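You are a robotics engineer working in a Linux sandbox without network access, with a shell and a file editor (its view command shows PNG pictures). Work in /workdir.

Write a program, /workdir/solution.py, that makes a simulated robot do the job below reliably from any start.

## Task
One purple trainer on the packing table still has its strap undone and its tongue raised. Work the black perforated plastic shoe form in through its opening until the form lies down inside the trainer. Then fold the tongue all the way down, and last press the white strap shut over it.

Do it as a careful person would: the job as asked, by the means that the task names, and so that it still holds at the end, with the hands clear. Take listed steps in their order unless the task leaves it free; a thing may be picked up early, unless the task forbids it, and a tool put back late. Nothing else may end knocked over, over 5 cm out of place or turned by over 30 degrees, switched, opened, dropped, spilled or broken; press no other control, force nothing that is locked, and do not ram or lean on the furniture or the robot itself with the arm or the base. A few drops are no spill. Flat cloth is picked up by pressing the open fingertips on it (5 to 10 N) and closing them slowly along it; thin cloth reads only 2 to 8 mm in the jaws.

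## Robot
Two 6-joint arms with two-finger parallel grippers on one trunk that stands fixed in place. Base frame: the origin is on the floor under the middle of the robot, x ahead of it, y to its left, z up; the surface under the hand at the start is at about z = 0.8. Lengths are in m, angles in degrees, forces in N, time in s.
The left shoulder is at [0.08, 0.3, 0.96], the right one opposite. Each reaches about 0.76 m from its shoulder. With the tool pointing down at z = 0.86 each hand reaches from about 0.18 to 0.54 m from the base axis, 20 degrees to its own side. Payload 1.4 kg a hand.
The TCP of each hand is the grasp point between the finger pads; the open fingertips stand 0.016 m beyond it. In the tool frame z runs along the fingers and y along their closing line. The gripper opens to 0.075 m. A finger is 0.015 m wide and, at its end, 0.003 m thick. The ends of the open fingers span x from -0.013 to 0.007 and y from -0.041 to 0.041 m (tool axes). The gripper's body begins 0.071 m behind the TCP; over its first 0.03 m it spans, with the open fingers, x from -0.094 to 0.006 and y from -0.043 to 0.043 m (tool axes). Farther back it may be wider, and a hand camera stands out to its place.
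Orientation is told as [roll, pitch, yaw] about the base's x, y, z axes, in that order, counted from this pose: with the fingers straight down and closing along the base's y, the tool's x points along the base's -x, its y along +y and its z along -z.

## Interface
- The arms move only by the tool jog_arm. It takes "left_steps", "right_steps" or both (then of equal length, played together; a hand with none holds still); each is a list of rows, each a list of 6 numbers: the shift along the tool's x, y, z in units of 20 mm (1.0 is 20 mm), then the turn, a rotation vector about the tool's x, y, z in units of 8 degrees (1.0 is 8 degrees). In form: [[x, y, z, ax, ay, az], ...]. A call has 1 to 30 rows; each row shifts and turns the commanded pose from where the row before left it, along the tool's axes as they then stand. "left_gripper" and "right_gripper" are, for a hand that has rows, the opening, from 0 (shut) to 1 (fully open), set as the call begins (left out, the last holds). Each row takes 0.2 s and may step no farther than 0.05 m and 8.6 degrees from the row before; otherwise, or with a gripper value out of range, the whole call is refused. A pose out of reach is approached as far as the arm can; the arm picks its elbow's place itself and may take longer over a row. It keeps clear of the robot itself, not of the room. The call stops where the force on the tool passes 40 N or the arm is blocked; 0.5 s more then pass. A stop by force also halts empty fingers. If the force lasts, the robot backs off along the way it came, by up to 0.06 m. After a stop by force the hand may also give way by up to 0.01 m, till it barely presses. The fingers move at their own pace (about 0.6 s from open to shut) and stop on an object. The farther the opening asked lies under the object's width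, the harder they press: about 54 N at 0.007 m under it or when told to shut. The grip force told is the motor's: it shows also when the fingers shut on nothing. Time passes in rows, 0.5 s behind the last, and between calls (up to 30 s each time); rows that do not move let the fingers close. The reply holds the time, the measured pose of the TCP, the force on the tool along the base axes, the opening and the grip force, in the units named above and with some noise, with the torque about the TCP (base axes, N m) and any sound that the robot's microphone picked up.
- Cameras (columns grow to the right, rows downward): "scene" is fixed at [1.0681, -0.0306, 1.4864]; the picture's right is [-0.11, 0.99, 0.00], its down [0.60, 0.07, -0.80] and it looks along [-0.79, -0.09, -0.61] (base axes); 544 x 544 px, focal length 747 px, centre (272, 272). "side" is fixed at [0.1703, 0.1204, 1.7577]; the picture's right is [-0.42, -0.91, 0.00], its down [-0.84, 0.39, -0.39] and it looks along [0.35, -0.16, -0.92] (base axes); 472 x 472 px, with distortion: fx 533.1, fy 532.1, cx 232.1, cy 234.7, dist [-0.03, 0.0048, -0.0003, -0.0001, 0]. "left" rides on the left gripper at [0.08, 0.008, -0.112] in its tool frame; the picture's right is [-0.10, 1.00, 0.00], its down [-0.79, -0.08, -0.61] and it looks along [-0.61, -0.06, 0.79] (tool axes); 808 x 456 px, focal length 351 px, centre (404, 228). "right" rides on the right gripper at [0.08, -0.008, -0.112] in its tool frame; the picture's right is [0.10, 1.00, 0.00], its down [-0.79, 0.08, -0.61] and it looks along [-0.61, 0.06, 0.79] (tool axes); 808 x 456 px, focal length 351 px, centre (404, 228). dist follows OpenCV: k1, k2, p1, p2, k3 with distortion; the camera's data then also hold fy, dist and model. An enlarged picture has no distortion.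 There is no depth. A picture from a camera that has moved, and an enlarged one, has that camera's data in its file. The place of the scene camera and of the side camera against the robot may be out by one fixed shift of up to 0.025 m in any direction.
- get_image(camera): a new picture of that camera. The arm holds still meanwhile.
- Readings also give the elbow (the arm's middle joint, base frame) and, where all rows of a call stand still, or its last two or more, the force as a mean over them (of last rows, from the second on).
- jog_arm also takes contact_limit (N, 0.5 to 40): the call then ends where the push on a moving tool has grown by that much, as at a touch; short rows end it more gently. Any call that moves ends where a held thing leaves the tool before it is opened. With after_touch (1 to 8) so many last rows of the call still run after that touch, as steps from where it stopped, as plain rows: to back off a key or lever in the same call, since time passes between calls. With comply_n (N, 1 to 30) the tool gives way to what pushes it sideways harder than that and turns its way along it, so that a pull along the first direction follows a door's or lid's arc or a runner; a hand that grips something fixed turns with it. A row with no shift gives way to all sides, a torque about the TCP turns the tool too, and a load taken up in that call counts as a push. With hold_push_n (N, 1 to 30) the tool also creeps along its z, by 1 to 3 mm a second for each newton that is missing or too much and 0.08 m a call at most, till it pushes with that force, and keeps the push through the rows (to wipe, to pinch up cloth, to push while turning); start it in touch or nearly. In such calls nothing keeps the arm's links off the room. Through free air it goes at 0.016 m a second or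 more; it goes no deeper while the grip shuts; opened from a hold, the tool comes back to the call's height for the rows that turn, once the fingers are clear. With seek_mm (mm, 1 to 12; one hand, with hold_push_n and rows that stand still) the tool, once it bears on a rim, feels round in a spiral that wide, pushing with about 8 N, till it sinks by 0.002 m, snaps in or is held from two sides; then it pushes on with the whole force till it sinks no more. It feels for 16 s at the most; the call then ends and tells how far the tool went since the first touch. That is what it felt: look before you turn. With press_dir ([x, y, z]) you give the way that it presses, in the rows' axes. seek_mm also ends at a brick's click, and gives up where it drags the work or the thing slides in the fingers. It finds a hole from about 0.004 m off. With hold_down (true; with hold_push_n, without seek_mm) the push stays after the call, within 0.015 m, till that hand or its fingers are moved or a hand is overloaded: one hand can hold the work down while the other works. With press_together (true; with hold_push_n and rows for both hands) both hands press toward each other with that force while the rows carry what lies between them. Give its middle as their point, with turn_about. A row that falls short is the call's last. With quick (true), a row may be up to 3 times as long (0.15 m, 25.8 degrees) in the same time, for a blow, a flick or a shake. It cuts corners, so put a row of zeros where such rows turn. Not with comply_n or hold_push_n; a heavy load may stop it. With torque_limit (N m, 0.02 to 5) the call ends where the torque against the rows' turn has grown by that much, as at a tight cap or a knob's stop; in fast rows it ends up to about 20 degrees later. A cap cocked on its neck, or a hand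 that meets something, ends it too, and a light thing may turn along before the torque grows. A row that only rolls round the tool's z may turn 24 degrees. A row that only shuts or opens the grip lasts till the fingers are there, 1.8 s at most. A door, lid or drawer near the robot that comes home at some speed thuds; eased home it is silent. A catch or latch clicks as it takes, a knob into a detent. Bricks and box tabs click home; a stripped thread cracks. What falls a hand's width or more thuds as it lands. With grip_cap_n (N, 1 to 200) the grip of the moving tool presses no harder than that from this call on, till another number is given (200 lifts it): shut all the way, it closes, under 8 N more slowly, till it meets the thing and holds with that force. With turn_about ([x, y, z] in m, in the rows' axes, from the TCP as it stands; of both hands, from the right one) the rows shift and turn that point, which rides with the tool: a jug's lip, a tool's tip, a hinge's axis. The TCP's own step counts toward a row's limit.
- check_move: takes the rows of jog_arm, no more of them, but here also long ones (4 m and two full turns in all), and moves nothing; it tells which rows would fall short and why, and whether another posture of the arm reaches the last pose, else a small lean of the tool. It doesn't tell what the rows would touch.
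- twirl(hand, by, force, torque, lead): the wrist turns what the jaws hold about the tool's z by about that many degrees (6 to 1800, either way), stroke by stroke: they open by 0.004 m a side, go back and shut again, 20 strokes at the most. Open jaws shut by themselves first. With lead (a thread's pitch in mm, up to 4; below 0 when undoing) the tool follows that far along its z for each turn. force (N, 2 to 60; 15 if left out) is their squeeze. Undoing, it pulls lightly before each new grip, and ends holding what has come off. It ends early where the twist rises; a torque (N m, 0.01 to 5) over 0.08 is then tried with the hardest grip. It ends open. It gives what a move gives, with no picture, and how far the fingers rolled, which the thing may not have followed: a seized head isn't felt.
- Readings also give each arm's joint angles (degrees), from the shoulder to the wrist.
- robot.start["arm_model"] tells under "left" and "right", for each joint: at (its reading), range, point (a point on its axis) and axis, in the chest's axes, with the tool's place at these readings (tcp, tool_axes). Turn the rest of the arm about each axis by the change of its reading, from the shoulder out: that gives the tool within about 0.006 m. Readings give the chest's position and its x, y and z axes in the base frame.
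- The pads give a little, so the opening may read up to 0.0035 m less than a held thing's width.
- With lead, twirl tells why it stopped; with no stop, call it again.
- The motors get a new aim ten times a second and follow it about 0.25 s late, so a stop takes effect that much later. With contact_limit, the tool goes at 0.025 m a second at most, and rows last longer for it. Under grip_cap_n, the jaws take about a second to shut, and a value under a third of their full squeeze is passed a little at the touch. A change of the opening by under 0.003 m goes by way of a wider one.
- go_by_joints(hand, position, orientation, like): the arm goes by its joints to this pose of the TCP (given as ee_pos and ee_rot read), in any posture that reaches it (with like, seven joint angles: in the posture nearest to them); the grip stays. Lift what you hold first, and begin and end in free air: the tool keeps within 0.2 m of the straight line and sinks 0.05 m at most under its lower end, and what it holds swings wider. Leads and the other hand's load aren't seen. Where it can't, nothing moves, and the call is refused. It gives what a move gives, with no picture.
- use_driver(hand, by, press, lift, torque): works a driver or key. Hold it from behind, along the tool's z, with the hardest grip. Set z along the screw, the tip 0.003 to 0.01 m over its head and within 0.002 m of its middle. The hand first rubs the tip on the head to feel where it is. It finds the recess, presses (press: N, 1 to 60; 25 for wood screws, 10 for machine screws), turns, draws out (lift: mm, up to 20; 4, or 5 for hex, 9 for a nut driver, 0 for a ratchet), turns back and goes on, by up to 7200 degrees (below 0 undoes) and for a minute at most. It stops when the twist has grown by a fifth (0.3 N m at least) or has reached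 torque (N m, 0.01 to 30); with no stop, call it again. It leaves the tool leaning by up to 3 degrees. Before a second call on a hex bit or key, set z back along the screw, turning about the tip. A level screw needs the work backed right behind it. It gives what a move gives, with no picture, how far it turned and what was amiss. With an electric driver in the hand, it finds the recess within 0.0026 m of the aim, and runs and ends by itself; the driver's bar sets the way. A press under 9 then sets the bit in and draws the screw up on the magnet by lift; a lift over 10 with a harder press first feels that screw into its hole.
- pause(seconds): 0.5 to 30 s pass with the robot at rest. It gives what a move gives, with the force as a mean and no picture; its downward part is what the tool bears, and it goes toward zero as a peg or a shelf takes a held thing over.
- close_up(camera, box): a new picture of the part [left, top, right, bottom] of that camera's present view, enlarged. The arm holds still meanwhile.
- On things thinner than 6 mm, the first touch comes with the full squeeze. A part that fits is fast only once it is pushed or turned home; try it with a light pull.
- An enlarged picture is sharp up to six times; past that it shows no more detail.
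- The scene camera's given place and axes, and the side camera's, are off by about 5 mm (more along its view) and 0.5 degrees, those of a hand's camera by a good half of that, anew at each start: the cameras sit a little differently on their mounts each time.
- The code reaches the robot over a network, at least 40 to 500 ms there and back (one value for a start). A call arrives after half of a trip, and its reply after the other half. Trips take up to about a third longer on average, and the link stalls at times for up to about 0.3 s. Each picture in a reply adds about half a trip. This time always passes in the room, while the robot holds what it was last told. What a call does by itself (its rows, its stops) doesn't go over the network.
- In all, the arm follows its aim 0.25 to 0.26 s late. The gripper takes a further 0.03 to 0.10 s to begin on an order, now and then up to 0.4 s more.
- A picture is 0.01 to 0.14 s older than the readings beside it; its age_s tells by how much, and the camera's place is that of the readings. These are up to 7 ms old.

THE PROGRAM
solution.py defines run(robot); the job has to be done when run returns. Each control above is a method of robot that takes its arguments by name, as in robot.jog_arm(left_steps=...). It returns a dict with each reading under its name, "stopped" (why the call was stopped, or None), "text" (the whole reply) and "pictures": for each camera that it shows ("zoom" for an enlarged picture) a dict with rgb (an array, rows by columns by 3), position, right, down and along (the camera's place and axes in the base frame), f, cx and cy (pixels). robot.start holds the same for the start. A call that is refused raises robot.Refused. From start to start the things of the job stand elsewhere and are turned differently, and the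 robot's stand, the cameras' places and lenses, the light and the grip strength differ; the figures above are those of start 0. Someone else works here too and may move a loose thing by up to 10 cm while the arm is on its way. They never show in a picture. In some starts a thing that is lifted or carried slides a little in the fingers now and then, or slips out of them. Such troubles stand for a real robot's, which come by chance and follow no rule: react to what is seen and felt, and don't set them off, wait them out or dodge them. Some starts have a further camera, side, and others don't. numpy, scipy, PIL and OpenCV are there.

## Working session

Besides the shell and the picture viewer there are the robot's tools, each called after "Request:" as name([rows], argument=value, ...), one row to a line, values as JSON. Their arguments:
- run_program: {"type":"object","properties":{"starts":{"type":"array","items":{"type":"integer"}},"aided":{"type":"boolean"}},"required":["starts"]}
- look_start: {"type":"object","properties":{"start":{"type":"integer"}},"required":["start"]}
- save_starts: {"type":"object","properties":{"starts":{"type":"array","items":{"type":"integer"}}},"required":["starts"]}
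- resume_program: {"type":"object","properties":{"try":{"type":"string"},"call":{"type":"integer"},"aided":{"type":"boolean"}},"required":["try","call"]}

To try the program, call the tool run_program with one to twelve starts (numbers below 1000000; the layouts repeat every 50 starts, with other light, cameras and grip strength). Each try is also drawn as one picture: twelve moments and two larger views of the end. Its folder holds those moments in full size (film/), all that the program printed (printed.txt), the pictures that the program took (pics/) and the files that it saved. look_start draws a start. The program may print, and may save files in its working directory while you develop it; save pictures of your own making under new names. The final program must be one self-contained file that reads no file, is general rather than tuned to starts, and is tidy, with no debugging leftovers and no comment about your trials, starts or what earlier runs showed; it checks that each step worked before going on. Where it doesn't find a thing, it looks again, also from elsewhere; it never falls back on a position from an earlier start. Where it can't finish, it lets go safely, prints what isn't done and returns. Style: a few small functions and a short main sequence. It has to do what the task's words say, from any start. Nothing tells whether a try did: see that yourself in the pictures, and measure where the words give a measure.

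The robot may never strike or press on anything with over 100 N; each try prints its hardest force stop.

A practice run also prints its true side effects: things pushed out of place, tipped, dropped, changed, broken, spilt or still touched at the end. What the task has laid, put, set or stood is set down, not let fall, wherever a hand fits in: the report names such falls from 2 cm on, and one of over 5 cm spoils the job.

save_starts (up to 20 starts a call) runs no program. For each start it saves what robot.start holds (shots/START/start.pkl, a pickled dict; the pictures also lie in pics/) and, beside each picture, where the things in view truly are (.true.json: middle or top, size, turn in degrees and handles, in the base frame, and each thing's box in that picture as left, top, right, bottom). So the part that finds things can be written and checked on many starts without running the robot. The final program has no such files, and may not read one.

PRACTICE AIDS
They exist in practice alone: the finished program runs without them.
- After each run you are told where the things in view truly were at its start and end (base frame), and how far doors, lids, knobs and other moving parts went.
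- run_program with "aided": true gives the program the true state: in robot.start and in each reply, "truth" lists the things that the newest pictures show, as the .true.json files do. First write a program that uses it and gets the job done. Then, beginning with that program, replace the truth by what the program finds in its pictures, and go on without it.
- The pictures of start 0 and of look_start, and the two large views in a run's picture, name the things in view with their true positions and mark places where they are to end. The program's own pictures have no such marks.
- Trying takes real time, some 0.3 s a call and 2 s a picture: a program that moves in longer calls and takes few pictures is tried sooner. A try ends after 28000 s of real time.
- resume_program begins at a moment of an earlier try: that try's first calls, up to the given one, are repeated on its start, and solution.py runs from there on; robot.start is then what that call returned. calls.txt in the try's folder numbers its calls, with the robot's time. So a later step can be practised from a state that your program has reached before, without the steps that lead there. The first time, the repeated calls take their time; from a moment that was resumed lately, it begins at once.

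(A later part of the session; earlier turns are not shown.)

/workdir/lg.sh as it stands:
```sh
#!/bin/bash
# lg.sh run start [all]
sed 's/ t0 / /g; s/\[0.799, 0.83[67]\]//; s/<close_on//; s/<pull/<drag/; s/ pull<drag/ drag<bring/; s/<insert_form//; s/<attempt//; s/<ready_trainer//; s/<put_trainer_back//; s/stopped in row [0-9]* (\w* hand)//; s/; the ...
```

```bash
cd /workdir && ls && wc -l src/*.py && ./lg.sh 074 29 | tail -80
```

```text
__pycache__
brief.sh
dev
e_.py
ed.py
ent.sh
final_v1.py
ins.sh
last.sh
lastpic.py
lg.sh
m.png
mk.sh
mont.py
old
pics
runs
shots
solution.py
src
src_v1
start0
summ.py
tilt.sh
  132 src/a_geom.py
  219 src/b_see.py
  139 src/c_arm.py
  130 src/d_plan.py
  343 src/e_job.py
  963 total
162s r drag<bring [11.5 8.8 17.5] w40 F3 | shoe [.518 -.316] -164 form [-52 -238 18] y24 
165s r grip<drag<bring [8.3 2.9 12.8] w75 F2 | shoe [.517 -.316] -164 form [-57 -241 18] y27 
177s r grip<survey<survey [0.8 1.5 0.9] w75 F2 | 
 see trainer .47 [-12.2 -15.1 1 -0.6 -0 -7 ]
 see Ztrainer .88 [-4.7 -8.3 -4.5 -1.1 1.6 -0.3]
!! insert_form: the trainer is not at the work place
plan right w .011 cost 0.3 to [.505 -.33 ] 178.0
 see trainer .84 [-3 -2.6 -4.5 -0.5 1.1 0.4]
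 see trainer .80 [-3.6 -3.9 -3.8 -0.8 1.2 0.3]
190s r grip<drag [-2.1 2.1 -2.9] w6 F-1 | shoe [.522 -.312] -159 form [-71 -233 18] y22 co 9.3
192s r drag<bring [4.1 1.9 0.1] w6 F1 | shoe [.521 -.321] -176 form [-2 -253 18] y39 co 10.4
194s r grip<drag<bring [0.4 2.1 -1.2] w41 F0 | shoe [.521 -.321] -176 form [-2 -253 18] y39 
201s r grip<survey<survey [0.7 2.1 -0.8] w75 F1 | 
 see trainer .92 [-5 -6.6 -3.9 -0.9 1.8 -0.4]
rgb purple [95 86 130] .23
colour purple
 see form .98 [5 -0.9 0.2 0.1 0.3 -0.2]
 see form .88 [6.5 -2.4 1.5 0.2 0.3 -0.3]
217s r pick_form<fetch_form [0.5 0.4 1.6] w18 F2 | shoe [.521 -.321] -176 form [-13 -241 18] y40 
220s r grip<pinch<pick_form [1.1 1.1 1.2] w1 F2 | shoe [.521 -.321] -176 form [-16 -243 18] y38 [0.8 .837]
222s r grip<pinch<pick_form [1.1 1.1 1.2] w1 F1 | 
225s r carry_form<fetch_form [0.6 1.7 0.5] w1 F-3 | shoe [.521 -.321] -176 form [-4 -250 144] y32 t14 [.911 .976]
 see form .90 [7.2 -1.2 127.7 16.7 9.2 3.1]
229s r lead_form<enter [-0.3 -0.5 0 ] w1 F-5 | shoe [.521 -.321] -176 form [-45 -63 159] y-10 t31 [.914 1.003]
 see trainer .76 [-2.7 -5.5 -3.7 -0.9 1.8 0.2]
230s r lead_form<enter [-0.2 1.2 1.6] w1 F1 | shoe [.521 -.321] -176 form [-47 -64 160] y-10 t31 [.915 1.004]
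 see trainer .82 [-2.7 -3.4 -3.6 -0.9 1.8 0.3]
 see form .92 [3.1 3.8 143.1 39.9 -2.7 5.6]
240s r lead_form<enter [4 5.8 7.1] w1 F5 | shoe [.521 -.321] -176 form [3 9 60] y-5 t22 [.822 .899]
243s r grip<carry_form<fetch_form [7 4.8 8.6] w9 F4 | shoe [.522 -.32] -176 form [2 13 55] y-7 t21 [.817 .893] ci 5.1
248s r lead_form<carry_form [-0.1 1.2 -0.2] w9 F-4 | shoe [.522 -.32] -176 form [2 7 40] y1 t2 [.819 .86]
255s r grip<survey<survey [-0 1.1 -0.3] w75 F-3 | 
 see trainer .93 [-4.6 -6.5 -5.1 -0.7 1.5 -0.3]
rgb black [56 57 70] .08
colour black
258s r grip<press<press [0.5 0.8 -0.7] w16 F2 | 
seat 61
272s r grip<survey<survey [-0.6 2.5 -1.7] w75 F-1 | 
 see trainer .91 [-4.8 -4.9 -4.8 -0.7 1.5 -0.1]
rgb black [63 65 73] .04
colour black
275s r grip<press<press [-0.6 2 -1.8] w20 F-1 | 
284s r trace<press [-2 -11 89] w20 F8 | shoe [.522 -.32] -176 form [3 8 40] y1 t2 [.819 .86] tg -0.0
tongue 88
289s r grip<press<press [1.6 1.7 -1.9] w10 F-2 | 
tongue 88
299s r grip<survey<survey [0.6 -0.4 -3.9] w75 F-2 | 
 see trainer .81 [-3.8 -1.9 -8 -0.2 0.8 0 ]
rgb purple [159 149 232] .24
colour purple
303s r grip<survey<survey [-0.5 0.4 -1.7] w75 F2 | 
 see trainer .80 [-4 -2.2 -7.6 -0.2 0.9 -0 ]
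rgb purple [163 152 233] .23
colour purple
306s r grip<press<press [-1.2 0.6 -3.6] w0 F-2 | 
319s r trace<press [0 2 96] w0 F17 | shoe [.522 -.32] -176 form [3 8 40] y1 t2 [.819 .86] tg -0 st -0.0
strap 95
328s r grip<survey<survey [1.4 1.4 2.7] w75 F0 | 
 see trainer .77 [-3.8 -1.6 -7.9 -0.1 0.9 0.1]
rgb white [254 255 255] -.00
colour white
plan right w .011 cost 3.1 to [.636 -.207] -168.0
 see trainer .71 [-1.2 -2.6 -4.5 -0.8 0.4 -0.6]
 see Ztrainer .73 [-1.4 -3 -3.6 -1.1 0.4 -0.6]
 see trainer .69 [-0.8 -2.2 -3 -1.1 0.4 -0.3]
348s r grip<drag [3.9 0.7 1.4] w11 F2 | shoe [.518 -.319] -179 form [2 7 40] y0 t2 [.819 .86] tg -0 st 0.2 ci 0.9
351s r drag<bring [-1.6 -1.5 7.1] w10 F5 | shoe [.636 -.205 .856] -169 t6 form [2 8 43] y0 t7 [.82 .866] tg -0 st 0.2 ci 1.0
353s r grip<drag<bring [5.6 2.3 11.3] w41 F0 | shoe [.641 -.202] -166 form [2 8 40] y1 t2 [.819 .86] tg -0 st -0.0
355s r drag<bring [0 0.3 -3.1] w41 F-1 | shoe [.641 -.201] -166 form [2 9 40] y0 t2 [.819 .86] tg -0 st -0.0
!! put_trainer_back: the trainer is out of reach
!! put_trainer_back: the trainer is out of reach
!! put_trainer_back: the trainer is out of reach
!! put_trainer_back: the trainer is out of reach
!! put_trainer_back: the trainer is out of reach
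!! put_trainer_back: the trainer is out of reach
!! put_trainer_back: the trainer is out of reach
!! put_trainer_back: the trainer is out of reach
!! put_trainer_back: the trainer is out of reach
!! put_trainer_back: the trainer is out of reach
!! Not done: put_trainer_back
```

```bash
cd /workdir && cat src/d_plan.py src/e_job.py
```

```text
# ---------------------------------------------------------------- the two things

# The tool's pose in the thing's frame, the thing's width there, how bad the grip is, and how far below it the hand aims.
Grip = namedtuple("Grip", "pose width cost bearing", defaults=[0])


class Form:
    name, middle = "shoe form", (0, 0, 0.015)
    rests = np.eye(4), shift(z=0.009) @ turn("x", -11) @ turn("y", 180) @ shift(z=-0.018)  # upright, on its back
    hub = on_table(0.51, 0.05, 0)
    sure = 0.65  # so much of its outline has to show
    pose, lost, overturned, failed_grips = None, True, False, ()
    lifted = False

    def shade(self, view, T):
        return view.black(T)

    def outline(self, eye):
        return form_outline(eye)

    def grips(self):
        """Grips across the widest part, with the lower fingertip on the table; for more reach, both fingertips on the ridge."""
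        bearing = 0.01 if self.failed_grips else 0.005
        across = [Grip(tool(0, 3, 0.13 * abs(lean) + 0.62 * abs(tilt), lean, about, tilt), 0.0515,
                       (lean / 30) ** 2 + (tilt / 5) ** 2, bearing)
                  for lean in range(-20, 41, 10) for about in (0, 180) for tilt in range(-10, 11, 5)]
        return across + [Grip(tool(0, 0, 27, lean, 90 * side, 12 * side), 0.04, 9 + (lean / 40) ** 2, 0.028)
                         for lean in range(0, 51, 10) for side in (-1, 1)]

    def close_on(self, arm, T):
        """The sides slope, so only a light grip with the fingertips right down holds."""
        arm.follow([arm.above(T, 0.018), T, shift(z=-0.014) @ T], step=0.005)
        arm.follow([shift(z=arm.at[2, 3] - T[2, 3] - 0.001) @ T])
        arm.grip(0.04, grip_cap_n=4)


class Trainer:
    name, middle = "trainer", (0, -0.03, 0.07)
    rests = (np.eye(4),)
    hub = on_table(0.52, -0.25, 0)
    sure = 0.52
    pose, lost, overturned, failed_grips = None, True, False, ()
    home, tongue, strap_shut = None, TONGUE_RAISED, False

    def shade(self, view, T):
        return view.purple()

    def outline(self, eye):
        return trainer_outline(eye, self.tongue)

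    def may_be_at(self, T):
        """Once seen, it is looked for only nearby: it has a twin, and with the tongue down its two ends look alike."""
        return self.pose is None or near(self.pose, T, 0.16, 360 if self.tongue else 70)

    def leaves_free(self, T):
        return (abs(apply(inv(self.pose), T[:3, 3])[:2]) > (0.05, 0.125)).any()

    def collar_pinches(self):
        """Pinches along either side of the collar, which may splay outward, that keep clear of the rest of the trainer."""
        lean, about, splay, side, y = np.mgrid[0:56:5, 0:181:180, -10:36:5, -1:2:2, -80:-31:8].reshape(5, -1)
        rim_x, rim_y, rim_z = np.transpose(COLLAR[::-1])
        poses = tool(side * (2 - np.interp(y, rim_y, rim_x)), y, np.interp(y, rim_y, rim_z) - 12,
                     lean, about + side * y / 7, (splay - 12) * np.where(about, -side, side))
        others = np.array(HEEL if self.strap_shut else HEEL + OPEN_STRAP) / 1000
        free = clearance(poses, np.r_[apply(tongue_at(self.tongue), PIPINGS[2][0]), others])
        far_rim = np.stack(np.broadcast_arrays(np.outer(side, rim_x), rim_y, rim_z), -1) / 1000
        stiff = (y < -60) | self.strap_shut  # where the collar does not give, a splayed pinch tips the trainer
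        usable = (free > 0.002) & (clearance(poses, far_rim) > -0.001) & (splay <= np.where(stiff, 15, 35))
        costs = np.square([(lean - 20) / 20, (splay - 4 + 5 * stiff) / 10, (y + 52) / 25, 0.008 / np.maximum(free, 0.001)]).sum(0)
        return [Grip(T, 0.011, cost) for T, cost in zip(poses[usable], costs[usable])]

    def grips(self):
        """Pinches on the collar; for more reach also on the raised tongue, or grips across the collar of the shut trainer."""
        grips = self.collar_pinches()
        if self.tongue == TONGUE_RAISED:
            grips += [Grip(tool(0, 42, 121, lean, 90 * side, 22 * side), 0.011, 7 + (lean / 25) ** 2)
                      for lean in range(-30, 41, 10) for side in (-1, 1)]
        if self.strap_shut:
            grips += [Grip(tool(0, -48, 62, lean, 180, tilt), 0.063, 1 + ((lean - 25) / 20) ** 2 + (tilt / 5) ** 2)
                      for lean in range(20, 51, 5) for tilt in range(-10, 11, 5)]
        return grips

    def close_on(self, arm, T):
        arm.follow([shift(z=0.025) @ T, shift(z=-0.003) @ T], step=0.006)
        if arm.at[2, 3] > T[2, 3] + 0.012:
            raise Unfinished("a finger came down on the trainer")
        arm.grip(0, grip_cap_n=15)
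        if self.home is None:
            self.home = flat(self.pose)


def share_out(fits, cost):
    """Divide a path among grips, given where each fits: the total cost, the first grip and the step where it lets go."""
    total, onward, end = 0, np.full(len(cost), np.inf), np.zeros(len(cost), int)
    for step in range(fits.shape[1] - 1, 0, -1):
        total = min(total, 4 * (fits.shape[1] - 1 - step) ** 3)
        end[total < onward] = step
        onward = np.where(fits[:, step] & fits[:, step - 1], np.minimum(onward, total) + cost / 30, np.inf)
        total = (onward + cost).min() + 3
    first = (onward + cost).argmin()
    return total, first, end[first]


def slide_paths(thing, goal):
    """The straight way to the goal, or the ways that turn the thing left and right at its hub, where there is room."""
    start = flat(thing.pose)
    shorter = wrap(yaw_of(goal) - yaw_of(start))
    turnings = [on_table(*thing.hub[:2, 3], yaw_of(start) + np.linspace(0, angle, 4))
                for angle in (shorter, shorter - np.copysign(360, shorter))]
    return [stepped([start, *turning, goal], 0.015, 6) for turning in (turnings if abs(shorter) > 30 else [[]])]


def plan_slide(thing, goal):
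    """The hand, grip and path for the first leg of the thing's way to the goal."""
    grips, plans = thing.grips(), []
    poses, _, costs, _ = map(np.array, zip(*grips))
    failures = [sum(norm((poses - T) * [2, 2, 2, 40], axis=(1, 2)) < 1 for by, T in thing.failed_grips if by == hand)
                for hand in SIDE]
    costs = np.concatenate([costs + 6 * count ** 2 for count in failures])
    for path, extra in product(slide_paths(thing, goal), (0, 0.012, 0.024, 0.036)):  # for extra reach the fingers lean outward
        room = np.concatenate([joints(hand, path @ poses[:, None], STRETCH + extra)[1] for hand in SIDE])
        total, first, end = share_out(room > 8, costs)
        hand, grip = divmod(first, len(grips))
        plans.append((total + len(path) / 20 + 700 * extra, list(SIDE)[hand], grips[grip], path[:end + 1]))
    total, *plan = min(plans, key=lambda plan: plan[0])
    if not np.isfinite(total):
        raise Unfinished(f"the {thing.name} is out of reach")
    return plan


# ---------------------------------------------------------------- finding things and sliding them about

class Cell:
    """The robot's arms and what is known of the two things."""

    def __init__(self, robot):
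        self.robot = robot
        self.left, self.right = Arm(robot, "left"), Arm(robot, "right")
        self.form, self.trainer = Form(), Trainer()

    def park(self, but=None):
        for arm in (self.left, self.right):
            if arm is not but:
                arm.park()

    def views(self):
        """Pictures of the table from one place after another."""
        self.park()
        for camera in ("side", "scene"):
            if camera in self.robot.start["pictures"]:
                yield View(self.robot.get_image(camera=camera)["pictures"][camera])
        for arm, outward in ((self.right, 0), (self.right, -35), (self.left, -10), (self.left, -45)):
            self.park(but=arm)
            arm.park(outward)
            yield arm.look()


def find(cell, thing):
    if not thing.lost:
        return
    possible = cell.trainer.may_be_at if thing is cell.trainer else cell.trainer.leaves_free
    best, found = thing.sure, None
    for view in cell.views():
        share, T = search(view, thing, possible)
        if share > best and possible(T):
            best, found = share, T
        if best > 0.7:
            break
    if found is None:
        raise Unfinished(f"the {thing.name} is nowhere to be seen")
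    thing.pose, thing.lost = flat(found), False


def gone(thing):
    thing.lost = True
    return Unfinished(f"the {thing.name} is not where it was")


def look_at(arm, thing):
    """Correct the thing's pose by the hand's camera, which also takes out the hand's own error."""
    guesses = [flat(thing.pose) @ shift(z=z) @ turn("z", yaw) @ rest
               for z in (0, -0.009, 0.009, -0.018, 0.018) for yaw in (0, -10, 10) for rest in thing.rests]
    view = arm.look()
    share, T = fit(view, thing, guesses, 0.035, LOOSE)
    if share < 0.75:  # an enlarged picture is exposed for the thing rather than for the room
        view = arm.look(view.box(thing.pose @ pose(thing.middle), 0.1))
        share, T = likeliest([(share, T), fit(view, thing, guesses, 0.035, LOOSE)])
    if share < thing.sure:
        raise gone(thing)
    thing.overturned = bool(T[2, 2] < 0)
    thing.pose = T @ inv(thing.rests[thing.overturned])
    return view


def refine(view, thing, reach=0.008, enough=0.6):
    """Make sure from a closer view that the thing is still there, and take a small correction if it shows well."""
    if unit(view.eye(thing.pose) - thing.middle)[2] < 0.42:  # too flat a view to tell
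        return
    rest = thing.rests[thing.overturned]
    share, T = fit(view, thing, [thing.pose @ rest], reach, LEVEL)
    if share < 0.28:
        raise gone(thing)
    if share > enough:
        thing.pose = T @ inv(rest)


def hover(arm, thing, grip, jaws):
    """Go to above the place of a grip, or short of it, upright enough for the camera to see the thing from above."""
    T = thing.pose @ grip
    lean = np.degrees(np.arcsin(-T[2, 0]))
    T = T @ turn("y", max(lean - 15, 0))
    short = 0.0007 * max(-joints(arm.hand, T)[1], 0)
    arm.travel(arm.above(pose(short * unit(shoulder(arm.hand) - T[:3, 3])) @ T, 0.075), jaws)
    look_at(arm, thing)


def pull(arm, thing, grip, path):
    """Shut the fingers on the thing and slide it along the path; False if that ended early."""
    thing.close_on(arm, thing.pose @ grip.pose)
    if abs(arm.width - grip.width) > 0.009:
        raise Unfinished(f"the fingers have missed the {thing.name}")
    hold = inv(flat(thing.pose)) @ arm.at
    way = shift(z=-grip.bearing) @ [flat(thing.pose), *path[1:]] @ hold
    arrived = arm.follow(way, step=0.02)
    if not near(arm.at, arm.aim, 0.006, 360):
        arm.follow([shift(*gap(arm.at, arm.aim)[:2]) @ way[-1]])  # the thing holds the soft arm back
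    thing.pose = flat(arm.at @ inv(hold))
    return arrived


def drag(arm, thing, grip, path):
    """Go to the thing, slide it along the path and let go."""
    jaws, arrived = min(OPEN, grip.width + 0.03), False
    hover(arm, thing, grip.pose, jaws)
    arm.follow([arm.above(thing.pose @ grip.pose, 0.06)])
    arm.reach(arm.above(thing.pose @ grip.pose, 0.035))
    refine(arm.look(), thing)
    try:
        arrived = pull(arm, thing, grip, path)
    finally:
        if not arrived:
            thing.failed_grips += ((arm.hand, grip.pose),)
        arm.grip(jaws, grip_cap_n=200)
        arm.follow([arm.above(arm.at, 0.05)], step=0.01)


def bring(cell, thing, goal, distance, degrees, confirm=False):
    """Slide the thing over the table till it is this close to the goal."""
    find(cell, thing)
    for _ in range(6):
        if near(thing.pose, goal, distance, degrees):
            return
        hand, grip, path = plan_slide(thing, goal)
        arm = getattr(cell, hand)
        cell.park(but=arm)
        drag(arm, thing, grip, path)
        if confirm and near(thing.pose, goal, distance, degrees):
            hover(arm, thing, grip.pose, None)
    raise Unfinished(f"the {thing.name} does not get to its place")


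# ---------------------------------------------------------------- the job

WORK_PLACE = on_table(0.505, -0.33, 178)  # side-on to the right arm, with the heel toward the form
PICK_PLACE = on_table(0.505, -0.08, -143)
TURN_PLACE = on_table(0.5, 0.07, 180)
LAY_BACK = shift(-0.015, 0.03)  # from the pick place, away from the trainer
WALL_GRIP = tool(-18, -39, 6, -35, 194, -15)  # on the form's left wall, with one finger inside its open end
BEHIND_WALL = shift(0.007, -0.03) @ WALL_GRIP
HELD = tool(-16.5, -50, 2, -42, 193, -25)  # the form gives way a little to that pinch
RIM_GRIP = tool(-21, -30, 21, -35, 194)  # on the wall of a form that lies on its back

# The form's way in the trainer's frame: x, y, z of its nose (mm) and how far the nose points down.
BESIDE = [(-48, -28, 122, 35)]
ENTRY = [(0, -50, 115, 42), (0, -48, 94, 48), (0, -10, 51, 45), (0, 7, 35, 42), (2, 22, 24, 38), (2, 42, 17, 33), (2, 59, 12, 31)]
WITHDRAWAL = [(2, 39, 23, 35), (0, 5, 70, 45)]

# Fingertip paths in the trainer's frame, as arguments of tool().
VIEWPOINT = (0, 10, 195, 5)
SEAT = [(0, -22, 140, 20), (0, -38, 100, 20), (0, -36, 65, 20), (0, -30, 25, 20)]
TONGUE_SWEEP = [(0, 72, 170, 10), (0, 72, 118, 10), (0, 25, 118, 10), (0, 5, 110, 10), (0, -9, 98, 10), (0, -12, 60, 10)]
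TONGUE_PAT = [(0, -6, 120, 10), (0, -6, 62, 10)]
STRAP_SWEEP = [(-50, -35, 195, 20), (-110, -35, 175, 20, 180, -26), (-114, 3, 135, 20, 180, -26), (-50, 3, 123, 20, 180, -15),
               (-30, 3, 118, 20, 180, -12), (-10, 3, 108, 20, 180, -9), (12, 3, 92, 20, 180, -6), (16, 3, 52, 20, 180, -6)]


def trace(cell, points, step=0.006):
    return cell.right.follow([cell.trainer.pose @ tool(*point) for point in points], step=step)


def press(cell, points, width):
    """Sweep the fingertips through the points and ease them off; the height (mm) at which they met resistance."""
    cell.right.grip(width, grip_cap_n=200)
    if not (trace(cell, points[:1], 0.02) and trace(cell, points[1:])):
        raise Unfinished("the arm was stopped on its way")
    height = cell.right.tips(cell.trainer.pose)[2]
    x, y, _, *leans = points[-1]
    trace(cell, [(x, y, height + 6, *leans)], 0.003)
    trace(cell, [(x, y, 135, *leans)], 0.012)
    return height


def survey(cell, y=-0.007):
    """Have the trainer at the work place and look down on it; the colour seen in its opening at y."""
    arm, trainer = cell.right, cell.trainer
    bring(cell, trainer, WORK_PLACE, 0.047, 16)
    cell.park(but=arm)
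    arm.travel(trainer.pose @ tool(*VIEWPOINT))
    arm.grip(OPEN)
    view = look_at(arm, trainer)
    if not near(trainer.pose, WORK_PLACE, 0.047, 16):
        raise Unfinished("the trainer is not at the work place")
    return view.colour(trainer.pose @ shift(0, y, 0.09))


def turn_over(arm, form):
    """Pinch the upturned wall, stand the form on its nose away from the trainer and let it tip onto its base."""
    arm.reach(arm.above(form.pose @ RIM_GRIP, 0.03))
    refine(arm.look(), form)
    arm.follow([shift(z=0.02) @ form.pose @ RIM_GRIP, form.pose @ RIM_GRIP], step=0.005)
    arm.pinch()
    upended = shift(z=0.061) @ TURN_PLACE @ turn("x", -108) @ RIM_GRIP
    arm.follow([shift(z=0.03) @ arm.at, shift(z=0.02) @ upended, upended], step=0.012)
    arm.grip(0.02)
    arm.follow([shift(y=-0.05, z=0.005) @ upended], step=0.005)
    form.lost = True


def pick_form(arm, form):
    """Slip a finger into the form's open end, along the table, and pinch its wall."""
    arm.follow([arm.above(form.pose @ BEHIND_WALL, 0.05)])
    arm.reach(arm.above(form.pose @ BEHIND_WALL, 0.012))
    refine(arm.look(), form)
    arm.follow([shift(z=-0.012) @ form.pose @ BEHIND_WALL], step=0.005)
    level = shift(z=arm.at[2, 3] - (form.pose @ BEHIND_WALL)[2, 3] + 0.001) @ form.pose
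    if not arm.follow([level @ BEHIND_WALL, level @ WALL_GRIP], step=0.004):
        slip_out(arm, level)
        raise Unfinished("the finger was stopped on its way into the shoe form")
    arm.pinch()


def slip_out(arm, place):
    arm.grip(0.02)
    arm.follow([place @ BEHIND_WALL], step=0.006)


def lead_form(cell, points, grip, step):
    poses = [pose(np.divide(nose, 1000)) @ turn("x", -pitch) @ shift(y=-0.0535) for *nose, pitch in points]
    return cell.right.follow(cell.trainer.pose @ poses @ grip, step=step)


def sight_opening(cell):
    """Correct the trainer's pose, looking past the form in the fingers."""
    view = cell.right.look()
    view.hide(cell.right.at @ inv(HELD), SHELL, 12)
    refine(view, cell.trainer, 0.035, 0)


def hold_on_form(cell):
    """See how the form sits in the fingers: the tool's pose in the form's frame."""
    arm = cell.right
    view, expected = arm.look(), arm.at @ inv(HELD)
    drooping = expected @ shift(y=-0.05) @ turn("x", [0, -6, -12]) @ shift(y=0.05)
    share, T = fit(view, cell.form, drooping, 0.012, IN_HAND)
    if share < 0.5 or norm(gap(T, expected)[3:]) > 15:
        raise Unfinished("the shoe form does not sit right in the fingers")
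    return inv(T) @ arm.at


def enter(cell):
    """Bring the lifted form to the opening and lead it in, nose first; the hold on it."""
    hold_on_form(cell)
    for step in (0.015, 0.01):
        if not lead_form(cell, BESIDE, HELD, step):
            raise Unfinished("the shoe form has not got to the trainer")
        sight_opening(cell)
    grip = hold_on_form(cell)
    lead_form(cell, ENTRY, grip, 0.005)
    if cell.right.miss() > 0.04:
        lead_form(cell, ENTRY[2::-1], grip, 0.005)
        raise Unfinished("the shoe form has not gone into the opening")
    return grip


def carry_form(cell):
    """Lift the pinched form and let go of it in the trainer; or else lay it back on the table."""
    arm, form, place = cell.right, cell.form, cell.form.pose
    form.lost = form.lifted = True
    lift = np.array([shift(z=0.003) @ arm.at, shift(z=0.035) @ place @ HELD, shift(z=0.13) @ place @ turn("x", -15) @ HELD])
    try:
        if not arm.follow(lift, step=0.015):
            raise Unfinished("the shoe form has not come up with the fingers")
        grip = enter(cell)
    except Unfinished:
        if "left the tool" not in (arm.reply["stopped"] or ""):
            arm.follow(LAY_BACK @ lift[::-1], step=0.01)
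            slip_out(arm, LAY_BACK @ place)
        raise
    arm.grip(0.01)
    lead_form(cell, WITHDRAWAL, grip, 0.004)


def fetch_form(cell):
    arm, form = cell.right, cell.form
    bring(cell, cell.trainer, WORK_PLACE, 0.03, 12)
    find(cell, form)
    bring(cell, form, shift(x=min(0.5 - form.pose[0, 3], 0)) @ flat(form.pose), 0.075, 30)  # from far out, straight in first
    bring(cell, form, PICK_PLACE, 0.02, 6)
    survey(cell)
    hover(arm, form, WALL_GRIP, 0.018)
    if not near(form.pose, PICK_PLACE, 0.03, 11):
        raise Unfinished("the shoe form is not at its place")
    if form.overturned:
        turn_over(arm, form)
        raise Unfinished("the shoe form had to be turned over")
    pick_form(arm, form)
    carry_form(cell)


def insert_form(cell):
    if not cell.form.lifted or survey(cell) != "black":
        fetch_form(cell)
    colour = survey(cell)
    if press(cell, SEAT, 0.016) > 76 or colour != "black":
        raise Unfinished("the shoe form does not lie in the trainer")


def fold_tongue(cell):
    survey(cell)
    if press(cell, TONGUE_SWEEP, 0.02) < 107 and press(cell, TONGUE_PAT, 0.01) < 107:
        cell.trainer.tongue = 0
    if cell.trainer.tongue or survey(cell) == "black":
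        cell.trainer.tongue = TONGUE_RAISED
        raise Unfinished("the tongue is not down")


def press_strap(cell):
    survey(cell)
    if press(cell, STRAP_SWEEP, 0) > 112 or survey(cell, 0.003) != "white":
        raise Unfinished("the strap is not shut")
    cell.trainer.strap_shut = True


def put_trainer_back(cell):
    if cell.trainer.home is not None:
        bring(cell, cell.trainer, cell.trainer.home, 0.033, 17, confirm=True)


def clear_hands(cell):
    cell.park()


def attempt(step, cell, tries=10):
    """Do the step; after a mishap let go and begin it anew."""
    for _ in range(tries):
        try:
            step(cell)
            return True
        except (Unfinished, cell.robot.Refused) as mishap:
            print(f"{step.__name__}: {mishap}")
            if cell.right.width < 0.005:
                cell.right.grip(0.02)
    return False


def run(robot):
    cell = Cell(robot)
    steps = [insert_form, fold_tongue, press_strap]
    while steps and attempt(steps[0], cell):
        steps.pop(0)
    steps += [step for step in (put_trainer_back, clear_hands) if not attempt(step, cell)]
    if steps:
        print("Not done:", ", ".join(step.__name__ for step in steps))
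```

```bash
cd /workdir && cat src/a_geom.py src/c_arm.py; cat dev/t20.py dev/t8.py; cat mk.sh lg.sh
```

```text
"""Put the shoe form into the open trainer, fold its tongue down and press its strap shut."""
from collections import namedtuple
from itertools import product

import cv2
import numpy as np
from numpy.linalg import inv, norm
from scipy.interpolate import CubicSpline, PchipInterpolator
from scipy.ndimage import gaussian_filter, gaussian_filter1d, maximum_filter
from scipy.spatial import ConvexHull
from scipy.spatial.transform import Rotation

TABLE = 0.8
SIDE = {"left": 1.0, "right": -1.0}


class Unfinished(Exception):
    """A step that cannot be completed."""


# ---------------------------------------------------------------- poses (4 x 4 matrices)

def pose(place=(0, 0, 0), axes=np.eye(3)):
    place, axes = np.asarray(place, float), np.asarray(axes)
    T = np.zeros(np.broadcast_shapes(place.shape[:-1], axes.shape[:-2]) + (4, 4))
    T[..., :3, :3], T[..., :3, 3], T[..., 3, 3] = axes, place, 1
    return T


def shift(x=0.0, y=0.0, z=0.0):
    return pose(np.stack(np.broadcast_arrays(x, y, z), -1))


def spin(vector):
    vector = np.asarray(vector, float)
    axes = Rotation.from_rotvec(vector.reshape(-1, 3), degrees=True).as_matrix()
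    return pose(axes=axes.reshape(vector.shape[:-1] + (3, 3)))


def turn(axis, degrees):
    return spin(np.multiply.outer(degrees, np.eye(3)["xyz".index(axis)]))


def apply(T, points):
    points = np.asarray(points, float)
    moved = np.atleast_2d(points) @ np.swapaxes(T[..., :3, :3], -1, -2) + T[..., None, :3, 3]
    return moved if points.ndim > 1 else moved[..., 0, :]


def unit(v):
    return v / (norm(v, axis=-1, keepdims=True) + 1e-12)


def wrap(degrees):
    return (degrees + 180) % 360 - 180


def yaw_of(T):
    return np.degrees(np.arctan2(-T[..., 0, 1], T[..., 1, 1]))


def on_table(x, y, yaw):
    return shift(x, y, TABLE) @ turn("z", yaw)


def flat(T):
    return on_table(T[0, 3], T[1, 3], yaw_of(T))


def gap(A, B):
    """Shift (m) and rotation vector (degrees), in base axes, that lead from pose A to pose B."""
    return np.r_[B[:3, 3] - A[:3, 3], Rotation.from_matrix(B[:3, :3] @ A[:3, :3].T).as_rotvec(degrees=True)]


def near(A, B, distance, degrees):
    """Whether two poses are this close, seen from above."""
    return norm(A[:2, 3] - B[:2, 3]) < distance and abs(wrap(yaw_of(A) - yaw_of(B))) < degrees


def nudge(T, by):
    return pose(T[:3, 3] + by[:3], (spin(by[3:]) @ T)[:3, :3])


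def stepped(poses, step, degrees):
    """The poses, with as many between them as keep each step within these limits."""
    line = [poses[0]]
    for A, B in zip(poses, poses[1:]):
        way = gap(A, B)
        count = int(max(norm(way[:3]) / step, norm(way[3:]) / degrees)) + 1
        line += [nudge(A, way * k / count) for k in range(1, count + 1)]
    return np.array(line)


# ---------------------------------------------------------------- the arm's kinematics

DOWN = np.diag([-1.0, 1.0, -1.0, 1.0])
UPPER_ARM, FOREARM, WRIST = 0.264, 0.2523, 0.074
STRETCH = UPPER_ARM + FOREARM - 0.008  # with a straighter elbow the arm neither follows nor feels well
WRIST_CENTRE = (-0.0441, 0.0, -0.1662)  # tool frame
JOINT_LOW = np.array([-120, -88, 0, -74.2, -88, -118])
JOINT_HIGH = np.array([120, 118, 161, 101.7, 88, 118])


def shoulder(hand):
    return np.array([0.06, 0.3 * SIDE[hand], 0.96])


def joints(hand, T, stretch=STRETCH):
    """Base turn, shoulder, elbow bend, wrist bend, wrist swing and roll for tool poses, and their room to the limits."""
    w = apply(T, WRIST_CENTRE) - shoulder(hand)
    yaw = np.arctan2(w[..., 1], w[..., 0])
    c, s = np.cos(yaw)[..., None], np.sin(yaw)[..., None]
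    outward, sideways = c * T[..., 0, :3] + s * T[..., 1, :3], c * T[..., 1, :3] - s * T[..., 0, :3]
    lean = np.arctan2(outward[..., 2], -T[..., 2, 2])
    r = np.hypot(w[..., 0], w[..., 1]) - 0.02 - WRIST * np.sin(lean)
    h = w[..., 2] + WRIST * np.cos(lean)
    bend = np.arccos(np.clip((r * r + h * h - UPPER_ARM ** 2 - FOREARM ** 2) / (2 * UPPER_ARM * FOREARM), -1, 1))
    raised = np.arctan2(r, h) - np.arctan2(FOREARM * np.sin(bend), UPPER_ARM + FOREARM * np.cos(bend))
    q = np.degrees(np.stack([yaw, raised, bend, np.pi - lean - raised - bend, np.arcsin(np.clip(sideways[..., 2], -1, 1)),
                             np.arctan2(-sideways[..., 0], sideways[..., 1])], -1))
    room = np.minimum(q - JOINT_LOW, JOINT_HIGH - q)
    room[..., 2] = np.minimum(1000 * (stretch - np.hypot(r, h)), JOINT_HIGH[2] - q[..., 2])
    return q, room.min(-1)


def tool_poses(hand, q):
    yaw, raised, bend, wrist, swing, roll = np.moveaxis(q, -1, 0)
    return (pose(shoulder(hand)) @ turn("z", yaw) @ shift(x=0.02) @ turn("y", raised) @ shift(z=UPPER_ARM)
            @ turn("y", bend) @ shift(z=FOREARM) @ turn("y", wrist - 180) @ shift(z=-WRIST)
            @ turn("x", swing) @ turn("z", roll) @ DOWN @ inv(pose(WRIST_CENTRE)))


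# ---------------------------------------------------------------- moving

FINGER = np.array([(-9, 0, 16), (6, 0, 16), (6, 3, 16), (-9, 3, 16), (6, 8, -12), (6, 0, -58), (6, 25, -52),
                   (-94, 0, -48), (-94, 25, -52)]) / 1000  # tool frame, y counted from the pad
RAIL, BODY, CAMERA = (np.array([*product(*box)]) / 1000 for box in (
    ((-94, 6), (-63, 63), (-58, -100)), ((-94, 6), (-45, 45), (-100, -180)), ((6, 100), (-24, 24), (-100, -135))))
HAND = [np.concatenate([(FINGER + [0, 0.021, 0]) * [1, side, 1] for side in (-1, 1)]), RAIL, BODY, CAMERA]
FINGERTIPS = (-0.002, 0, 0.016)
CLEAR = TABLE + 0.2
FRICTION_LAG = np.array([0.2, 0.62, 0.33, 0.28, 0.25, 0.24])  # degrees by which each joint trails its command
GRAVITY_LAG = np.array([0, -0.15, 0, 0, 0, 0])
OPEN = 0.075


class Arm:
    """One arm: at is the pose that it reads, aim the pose last asked of it and sent the command that went with that."""

    def __init__(self, robot, hand):
        self.robot, self.hand = robot, hand
        self.read(robot.start)
        self.aim = self.sent = self.at
        self.camera = inv(self.at) @ View(robot.start["pictures"][hand]).camera

    def read(self, reply):
        axes = Rotation.from_euler("xyz", reply[self.hand + "_ee_rot"], degrees=True).as_matrix()
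        self.at = pose(reply[self.hand + "_ee_pos"], axes) @ DOWN
        self.width = reply[self.hand + "_gripper_width"]
        self.reply = reply

    def send(self, rows, grip, **options):
        """Play the rows; False if the arm was stopped on the way."""
        if grip is not None:
            options[self.hand + "_gripper"] = float(np.clip(grip / OPEN, 0, 1))
        for first in range(0, len(rows), 30):
            self.read(self.robot.jog_arm(**{self.hand + "_steps": rows[first:first + 30].tolist()}, **options))
            if self.reply["stopped"]:
                self.aim = self.sent = self.at
                return False
        return True

    def posture(self, T):
        """The joint angles for T, with the fingers leaning outward by as little as the reach demands."""
        across = unit(np.cross(T[:3, 3] - shoulder(self.hand), (0, 0, 1)))
        q, room = joints(self.hand, pose(T[:3, 3], (spin(np.outer(np.arange(50), across)) @ T)[:, :3, :3]))
        if room.max() < 0:
            raise Unfinished("a place is out of the arm's reach")
        return q[np.argmax(room >= min(2, room.max()))]

    def follow(self, poses, grip=None, step=0.035, friction=FRICTION_LAG, **options):
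        """Go through the poses in straight lines, each joint led by as much as it trails."""
        q = [joints(self.hand, self.at)[0]] + [self.posture(T) for T in stepped([self.at, *poses], step, 6.5)[1:]]
        heading, line = np.zeros(6), [self.sent]
        for before, after in zip(q, q[1:]):
            heading = np.clip(heading + (after - before) / 0.12, -1, 1)
            line.append(tool_poses(self.hand, np.clip(after + heading * friction + GRAVITY_LAG, JOINT_LOW, JOINT_HIGH)))
        self.aim, self.sent = tool_poses(self.hand, q[-1]), line[-1]
        line = stepped(line, 0.049, 8.5)
        return self.send(np.array([gap(np.eye(4), T) for T in inv(line[:-1]) @ line[1:]]) / ([0.02] * 3 + [8] * 3), grip, **options)

    def reach(self, T, grip=None, step=0.035):
        """Go straight to T, and correct by the friction that the joints have shown."""
        if self.follow([T], grip, step) and self.miss() > 0.0015:
            lag = abs(joints(self.hand, self.sent)[0] - joints(self.hand, self.at)[0] - GRAVITY_LAG)
            self.follow([T], friction=np.clip(lag, 0.6 * FRICTION_LAG, 2 * FRICTION_LAG))

    def travel(self, T, grip=None, pace=6):
        """Go up, across above everything on the table, and down to T."""
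        here, there = joints(self.hand, self.at)[0], self.posture(T)
        q = np.linspace(here, there, int(norm(there - here) / 15) + 2)
        for _ in range(4):
            q[:, 1] -= 110 * np.maximum(CLEAR - apply(tool_poses(self.hand, q), np.concatenate(HAND))[..., 2].min(1), 0)
        q = np.r_[[here], q, [there]]
        length = np.r_[0, np.cumsum(norm(np.diff(q, axis=0) * [2, 2, 2, 1, 1, 1], axis=1))]
        at = np.linspace(0, length[-1], int(length[-1] / pace) + 2)[1:]
        if not self.follow(tool_poses(self.hand, np.stack([np.interp(at, length, c) for c in q.T], -1)), grip):
            raise Unfinished("the arm was stopped on its way")
        if self.miss() > 0.015:
            self.restate()

    def miss(self):
        return norm(gap(self.at, self.aim)[:3])

    def restate(self):
        """Rows are relative, so one that fell short shifts all later ones; giving the pose outright undoes that."""
        angles = Rotation.from_matrix((self.aim @ DOWN)[:3, :3]).as_euler("xyz", degrees=True)
        self.read(self.robot.go_by_joints(hand=self.hand, position=self.aim[:3, 3].tolist(), orientation=angles.tolist(),
                                          like=list(self.reply[self.hand + "_joint angles"])))
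        self.sent = self.aim

    def above(self, T, height):
        """T, lifted by about this height by the shoulder alone."""
        return tool_poses(self.hand, self.posture(T) - [0, 115 * height, 0, 0, 0, 0])

    def grip(self, width, **options):
        self.send(np.zeros((2, 6)), width, **options)
        self.send(np.zeros((2, 6)), None)

    def pinch(self):
        """Shut the fingers gently, then firmly."""
        for force in (5, 40):
            self.grip(0, grip_cap_n=force)

    def tips(self, T):
        """Where the fingertips are in the frame T (mm)."""
        return 1000 * apply(inv(T) @ self.at, FINGERTIPS)

    def look(self, box=None):
        """The picture of the hand's camera, or an enlarged part of it, with the hand itself masked."""
        reply = self.robot.close_up(camera=self.hand, box=box) if box else self.robot.get_image(camera=self.hand)
        view = View(reply["pictures"]["zoom" if box else self.hand])
        self.at = view.camera @ inv(self.camera)
        for side in (-1, 1):
            view.hide(self.at, (FINGER + [0, self.width / 2, 0]) * [1, side, 1])
        view.hide(self.at, RAIL)
        return view

    def park(self, outward=40):
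        """Fold back, high up, with the camera looking out over the table."""
        T = tool_poses(self.hand, np.array([outward * SIDE[self.hand], -18, 95, 78, 0, 0]))
        if norm(gap(self.at, T)[:3]) > 0.03:
            self.travel(T)


def tool(x, y, z, lean=0, about=180, tilt=0):
    """A tool pose in a thing's frame, with the fingertips at x, y, z (mm) and closing across the thing.

    The fingers lean away from the hand's camera, which is at the thing's back (about 0) or front (180); tilt is sideways.
    """
    return (shift(x / 1000, y / 1000, z / 1000) @ turn("z", about) @ turn("y", tilt) @ turn("x", lean)
            @ turn("z", 90) @ DOWN @ inv(pose(FINGERTIPS)))


def clearance(T, points):
    """How far the hand at T stays from the points."""
    local = apply(inv(T), points)
    faces = [ConvexHull(part).equations for part in HAND]
    return np.min([(local @ face[:, :3].T + face[:, 3]).max(-1).min(-1) for face in faces], 0)


import glob,collections
exec(''.join(open(f).read() for f in sorted(glob.glob('/workdir/src_v1/*.py'))))
np.set_printoptions(suppress=True,precision=2)
t=Trainer(); t.tongue=0; t.strap_shut=True; gs=t.grips(); t.grips=lambda:gs
def show(g):
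    tip=1000*apply(g.pose,FINGERTIPS); s=np.sign(tip[0])
    rim=np.array(COLLAR)*[s,1,1]/1000
    return 'w%.3f cost%.1f tip%s z%s x%.0f far %.1f'%(g.width,g.cost,tip.round(),g.pose[:3,2],g.pose[1,0],1000*clearance(g.pose,rim))
for n,h in (('115',(.587,-.138,-62)),('160',(.543,-.149,-11)),('201',(.51,-.066,-111)),('202',(.563,-.23,-50)),('206',(.593,-.196,-48)),('209',(.482,-.105,-137)),('21',(.556,-.106,-158)),('22',(.636,-.245,-171)),('24',(.539,-.067,-68)),('29',(.661,-.179,-166))):
    t.pose=on_table(.505,-.333,-179); print(n,show(plan_slide(t,on_table(*h))[1]))
exec(open('dev/common.py').read())
def seq(t,a,b):
    t.pose=a; s=''
    for k in range(5):
        if near(t.pose,b,.03,8): break
        try: h,G,path=plan_slide(t,b)
        except Unfinished: return s+'X'
        cost=G.cost
        s+=h[0]+('%d'%min(9,cost) if cost>=3 else ''); t.pose=path[-1]
    return s
f=Form()
for x,y in ((.42,.05),(.56,0),(.61,0),(.61,.26),(.66,.1),(.62,-.15)):
    print('%.2f %5.2f'%(x,y),''.join(' %-6s'%seq(f,on_table(x,y,yaw),PICK_PLACE) for yaw in range(-180,180,30)))
t=Trainer(); t0=time.time()
for shut in (0,1):
  t.strap_shut=shut; t.tongue=0 if shut else 75; g=Trainer.grips(t); t.grips=lambda:g; print(len(g))
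  for x,y in ((.45,-.1),(.52,-.03),(.57,-.15),(.6,-.05),(.62,-.2),(.645,-.12),(.66,-.05)):
    print('%.2f %5.2f'%(x,y),''.join(' %-6s'%seq(t,*[on_table(x,y,yaw),WORK_PLACE][::1-2*shut]) for yaw in range(-180,180,30)))
print(time.time()-t0)
#!/bin/bash
cat /workdir/src/*.py /workdir/dev/dbg.py "$@" > /workdir/solution.py
python3 -m py_compile /workdir/solution.py
#!/bin/bash
# lg.sh run start [all]
sed 's/ t0 / /g; s/\[0.799, 0.83[67]\]//; s/<close_on//; s/<pull/<drag/; s/ pull<drag/ drag<bring/; s/<insert_form//; s/<attempt//; s/<ready_trainer//; s/<put_trainer_back//; s/stopped in row [0-9]* (\w* hand)//; s/; the comma.*|/|/; s/  */ /g; s/\. / /g; s/\.\]/]/g; s/\[ /[/g; s/ se [-0-9.]*//; s/shoe form/form/; s/, 0.852\]/]/; s/0\.\([0-9][0-9]\)/.\1/g; s/\.0 / /g; s/,//g' /workdir/runs/$1_start$2/log.txt
```

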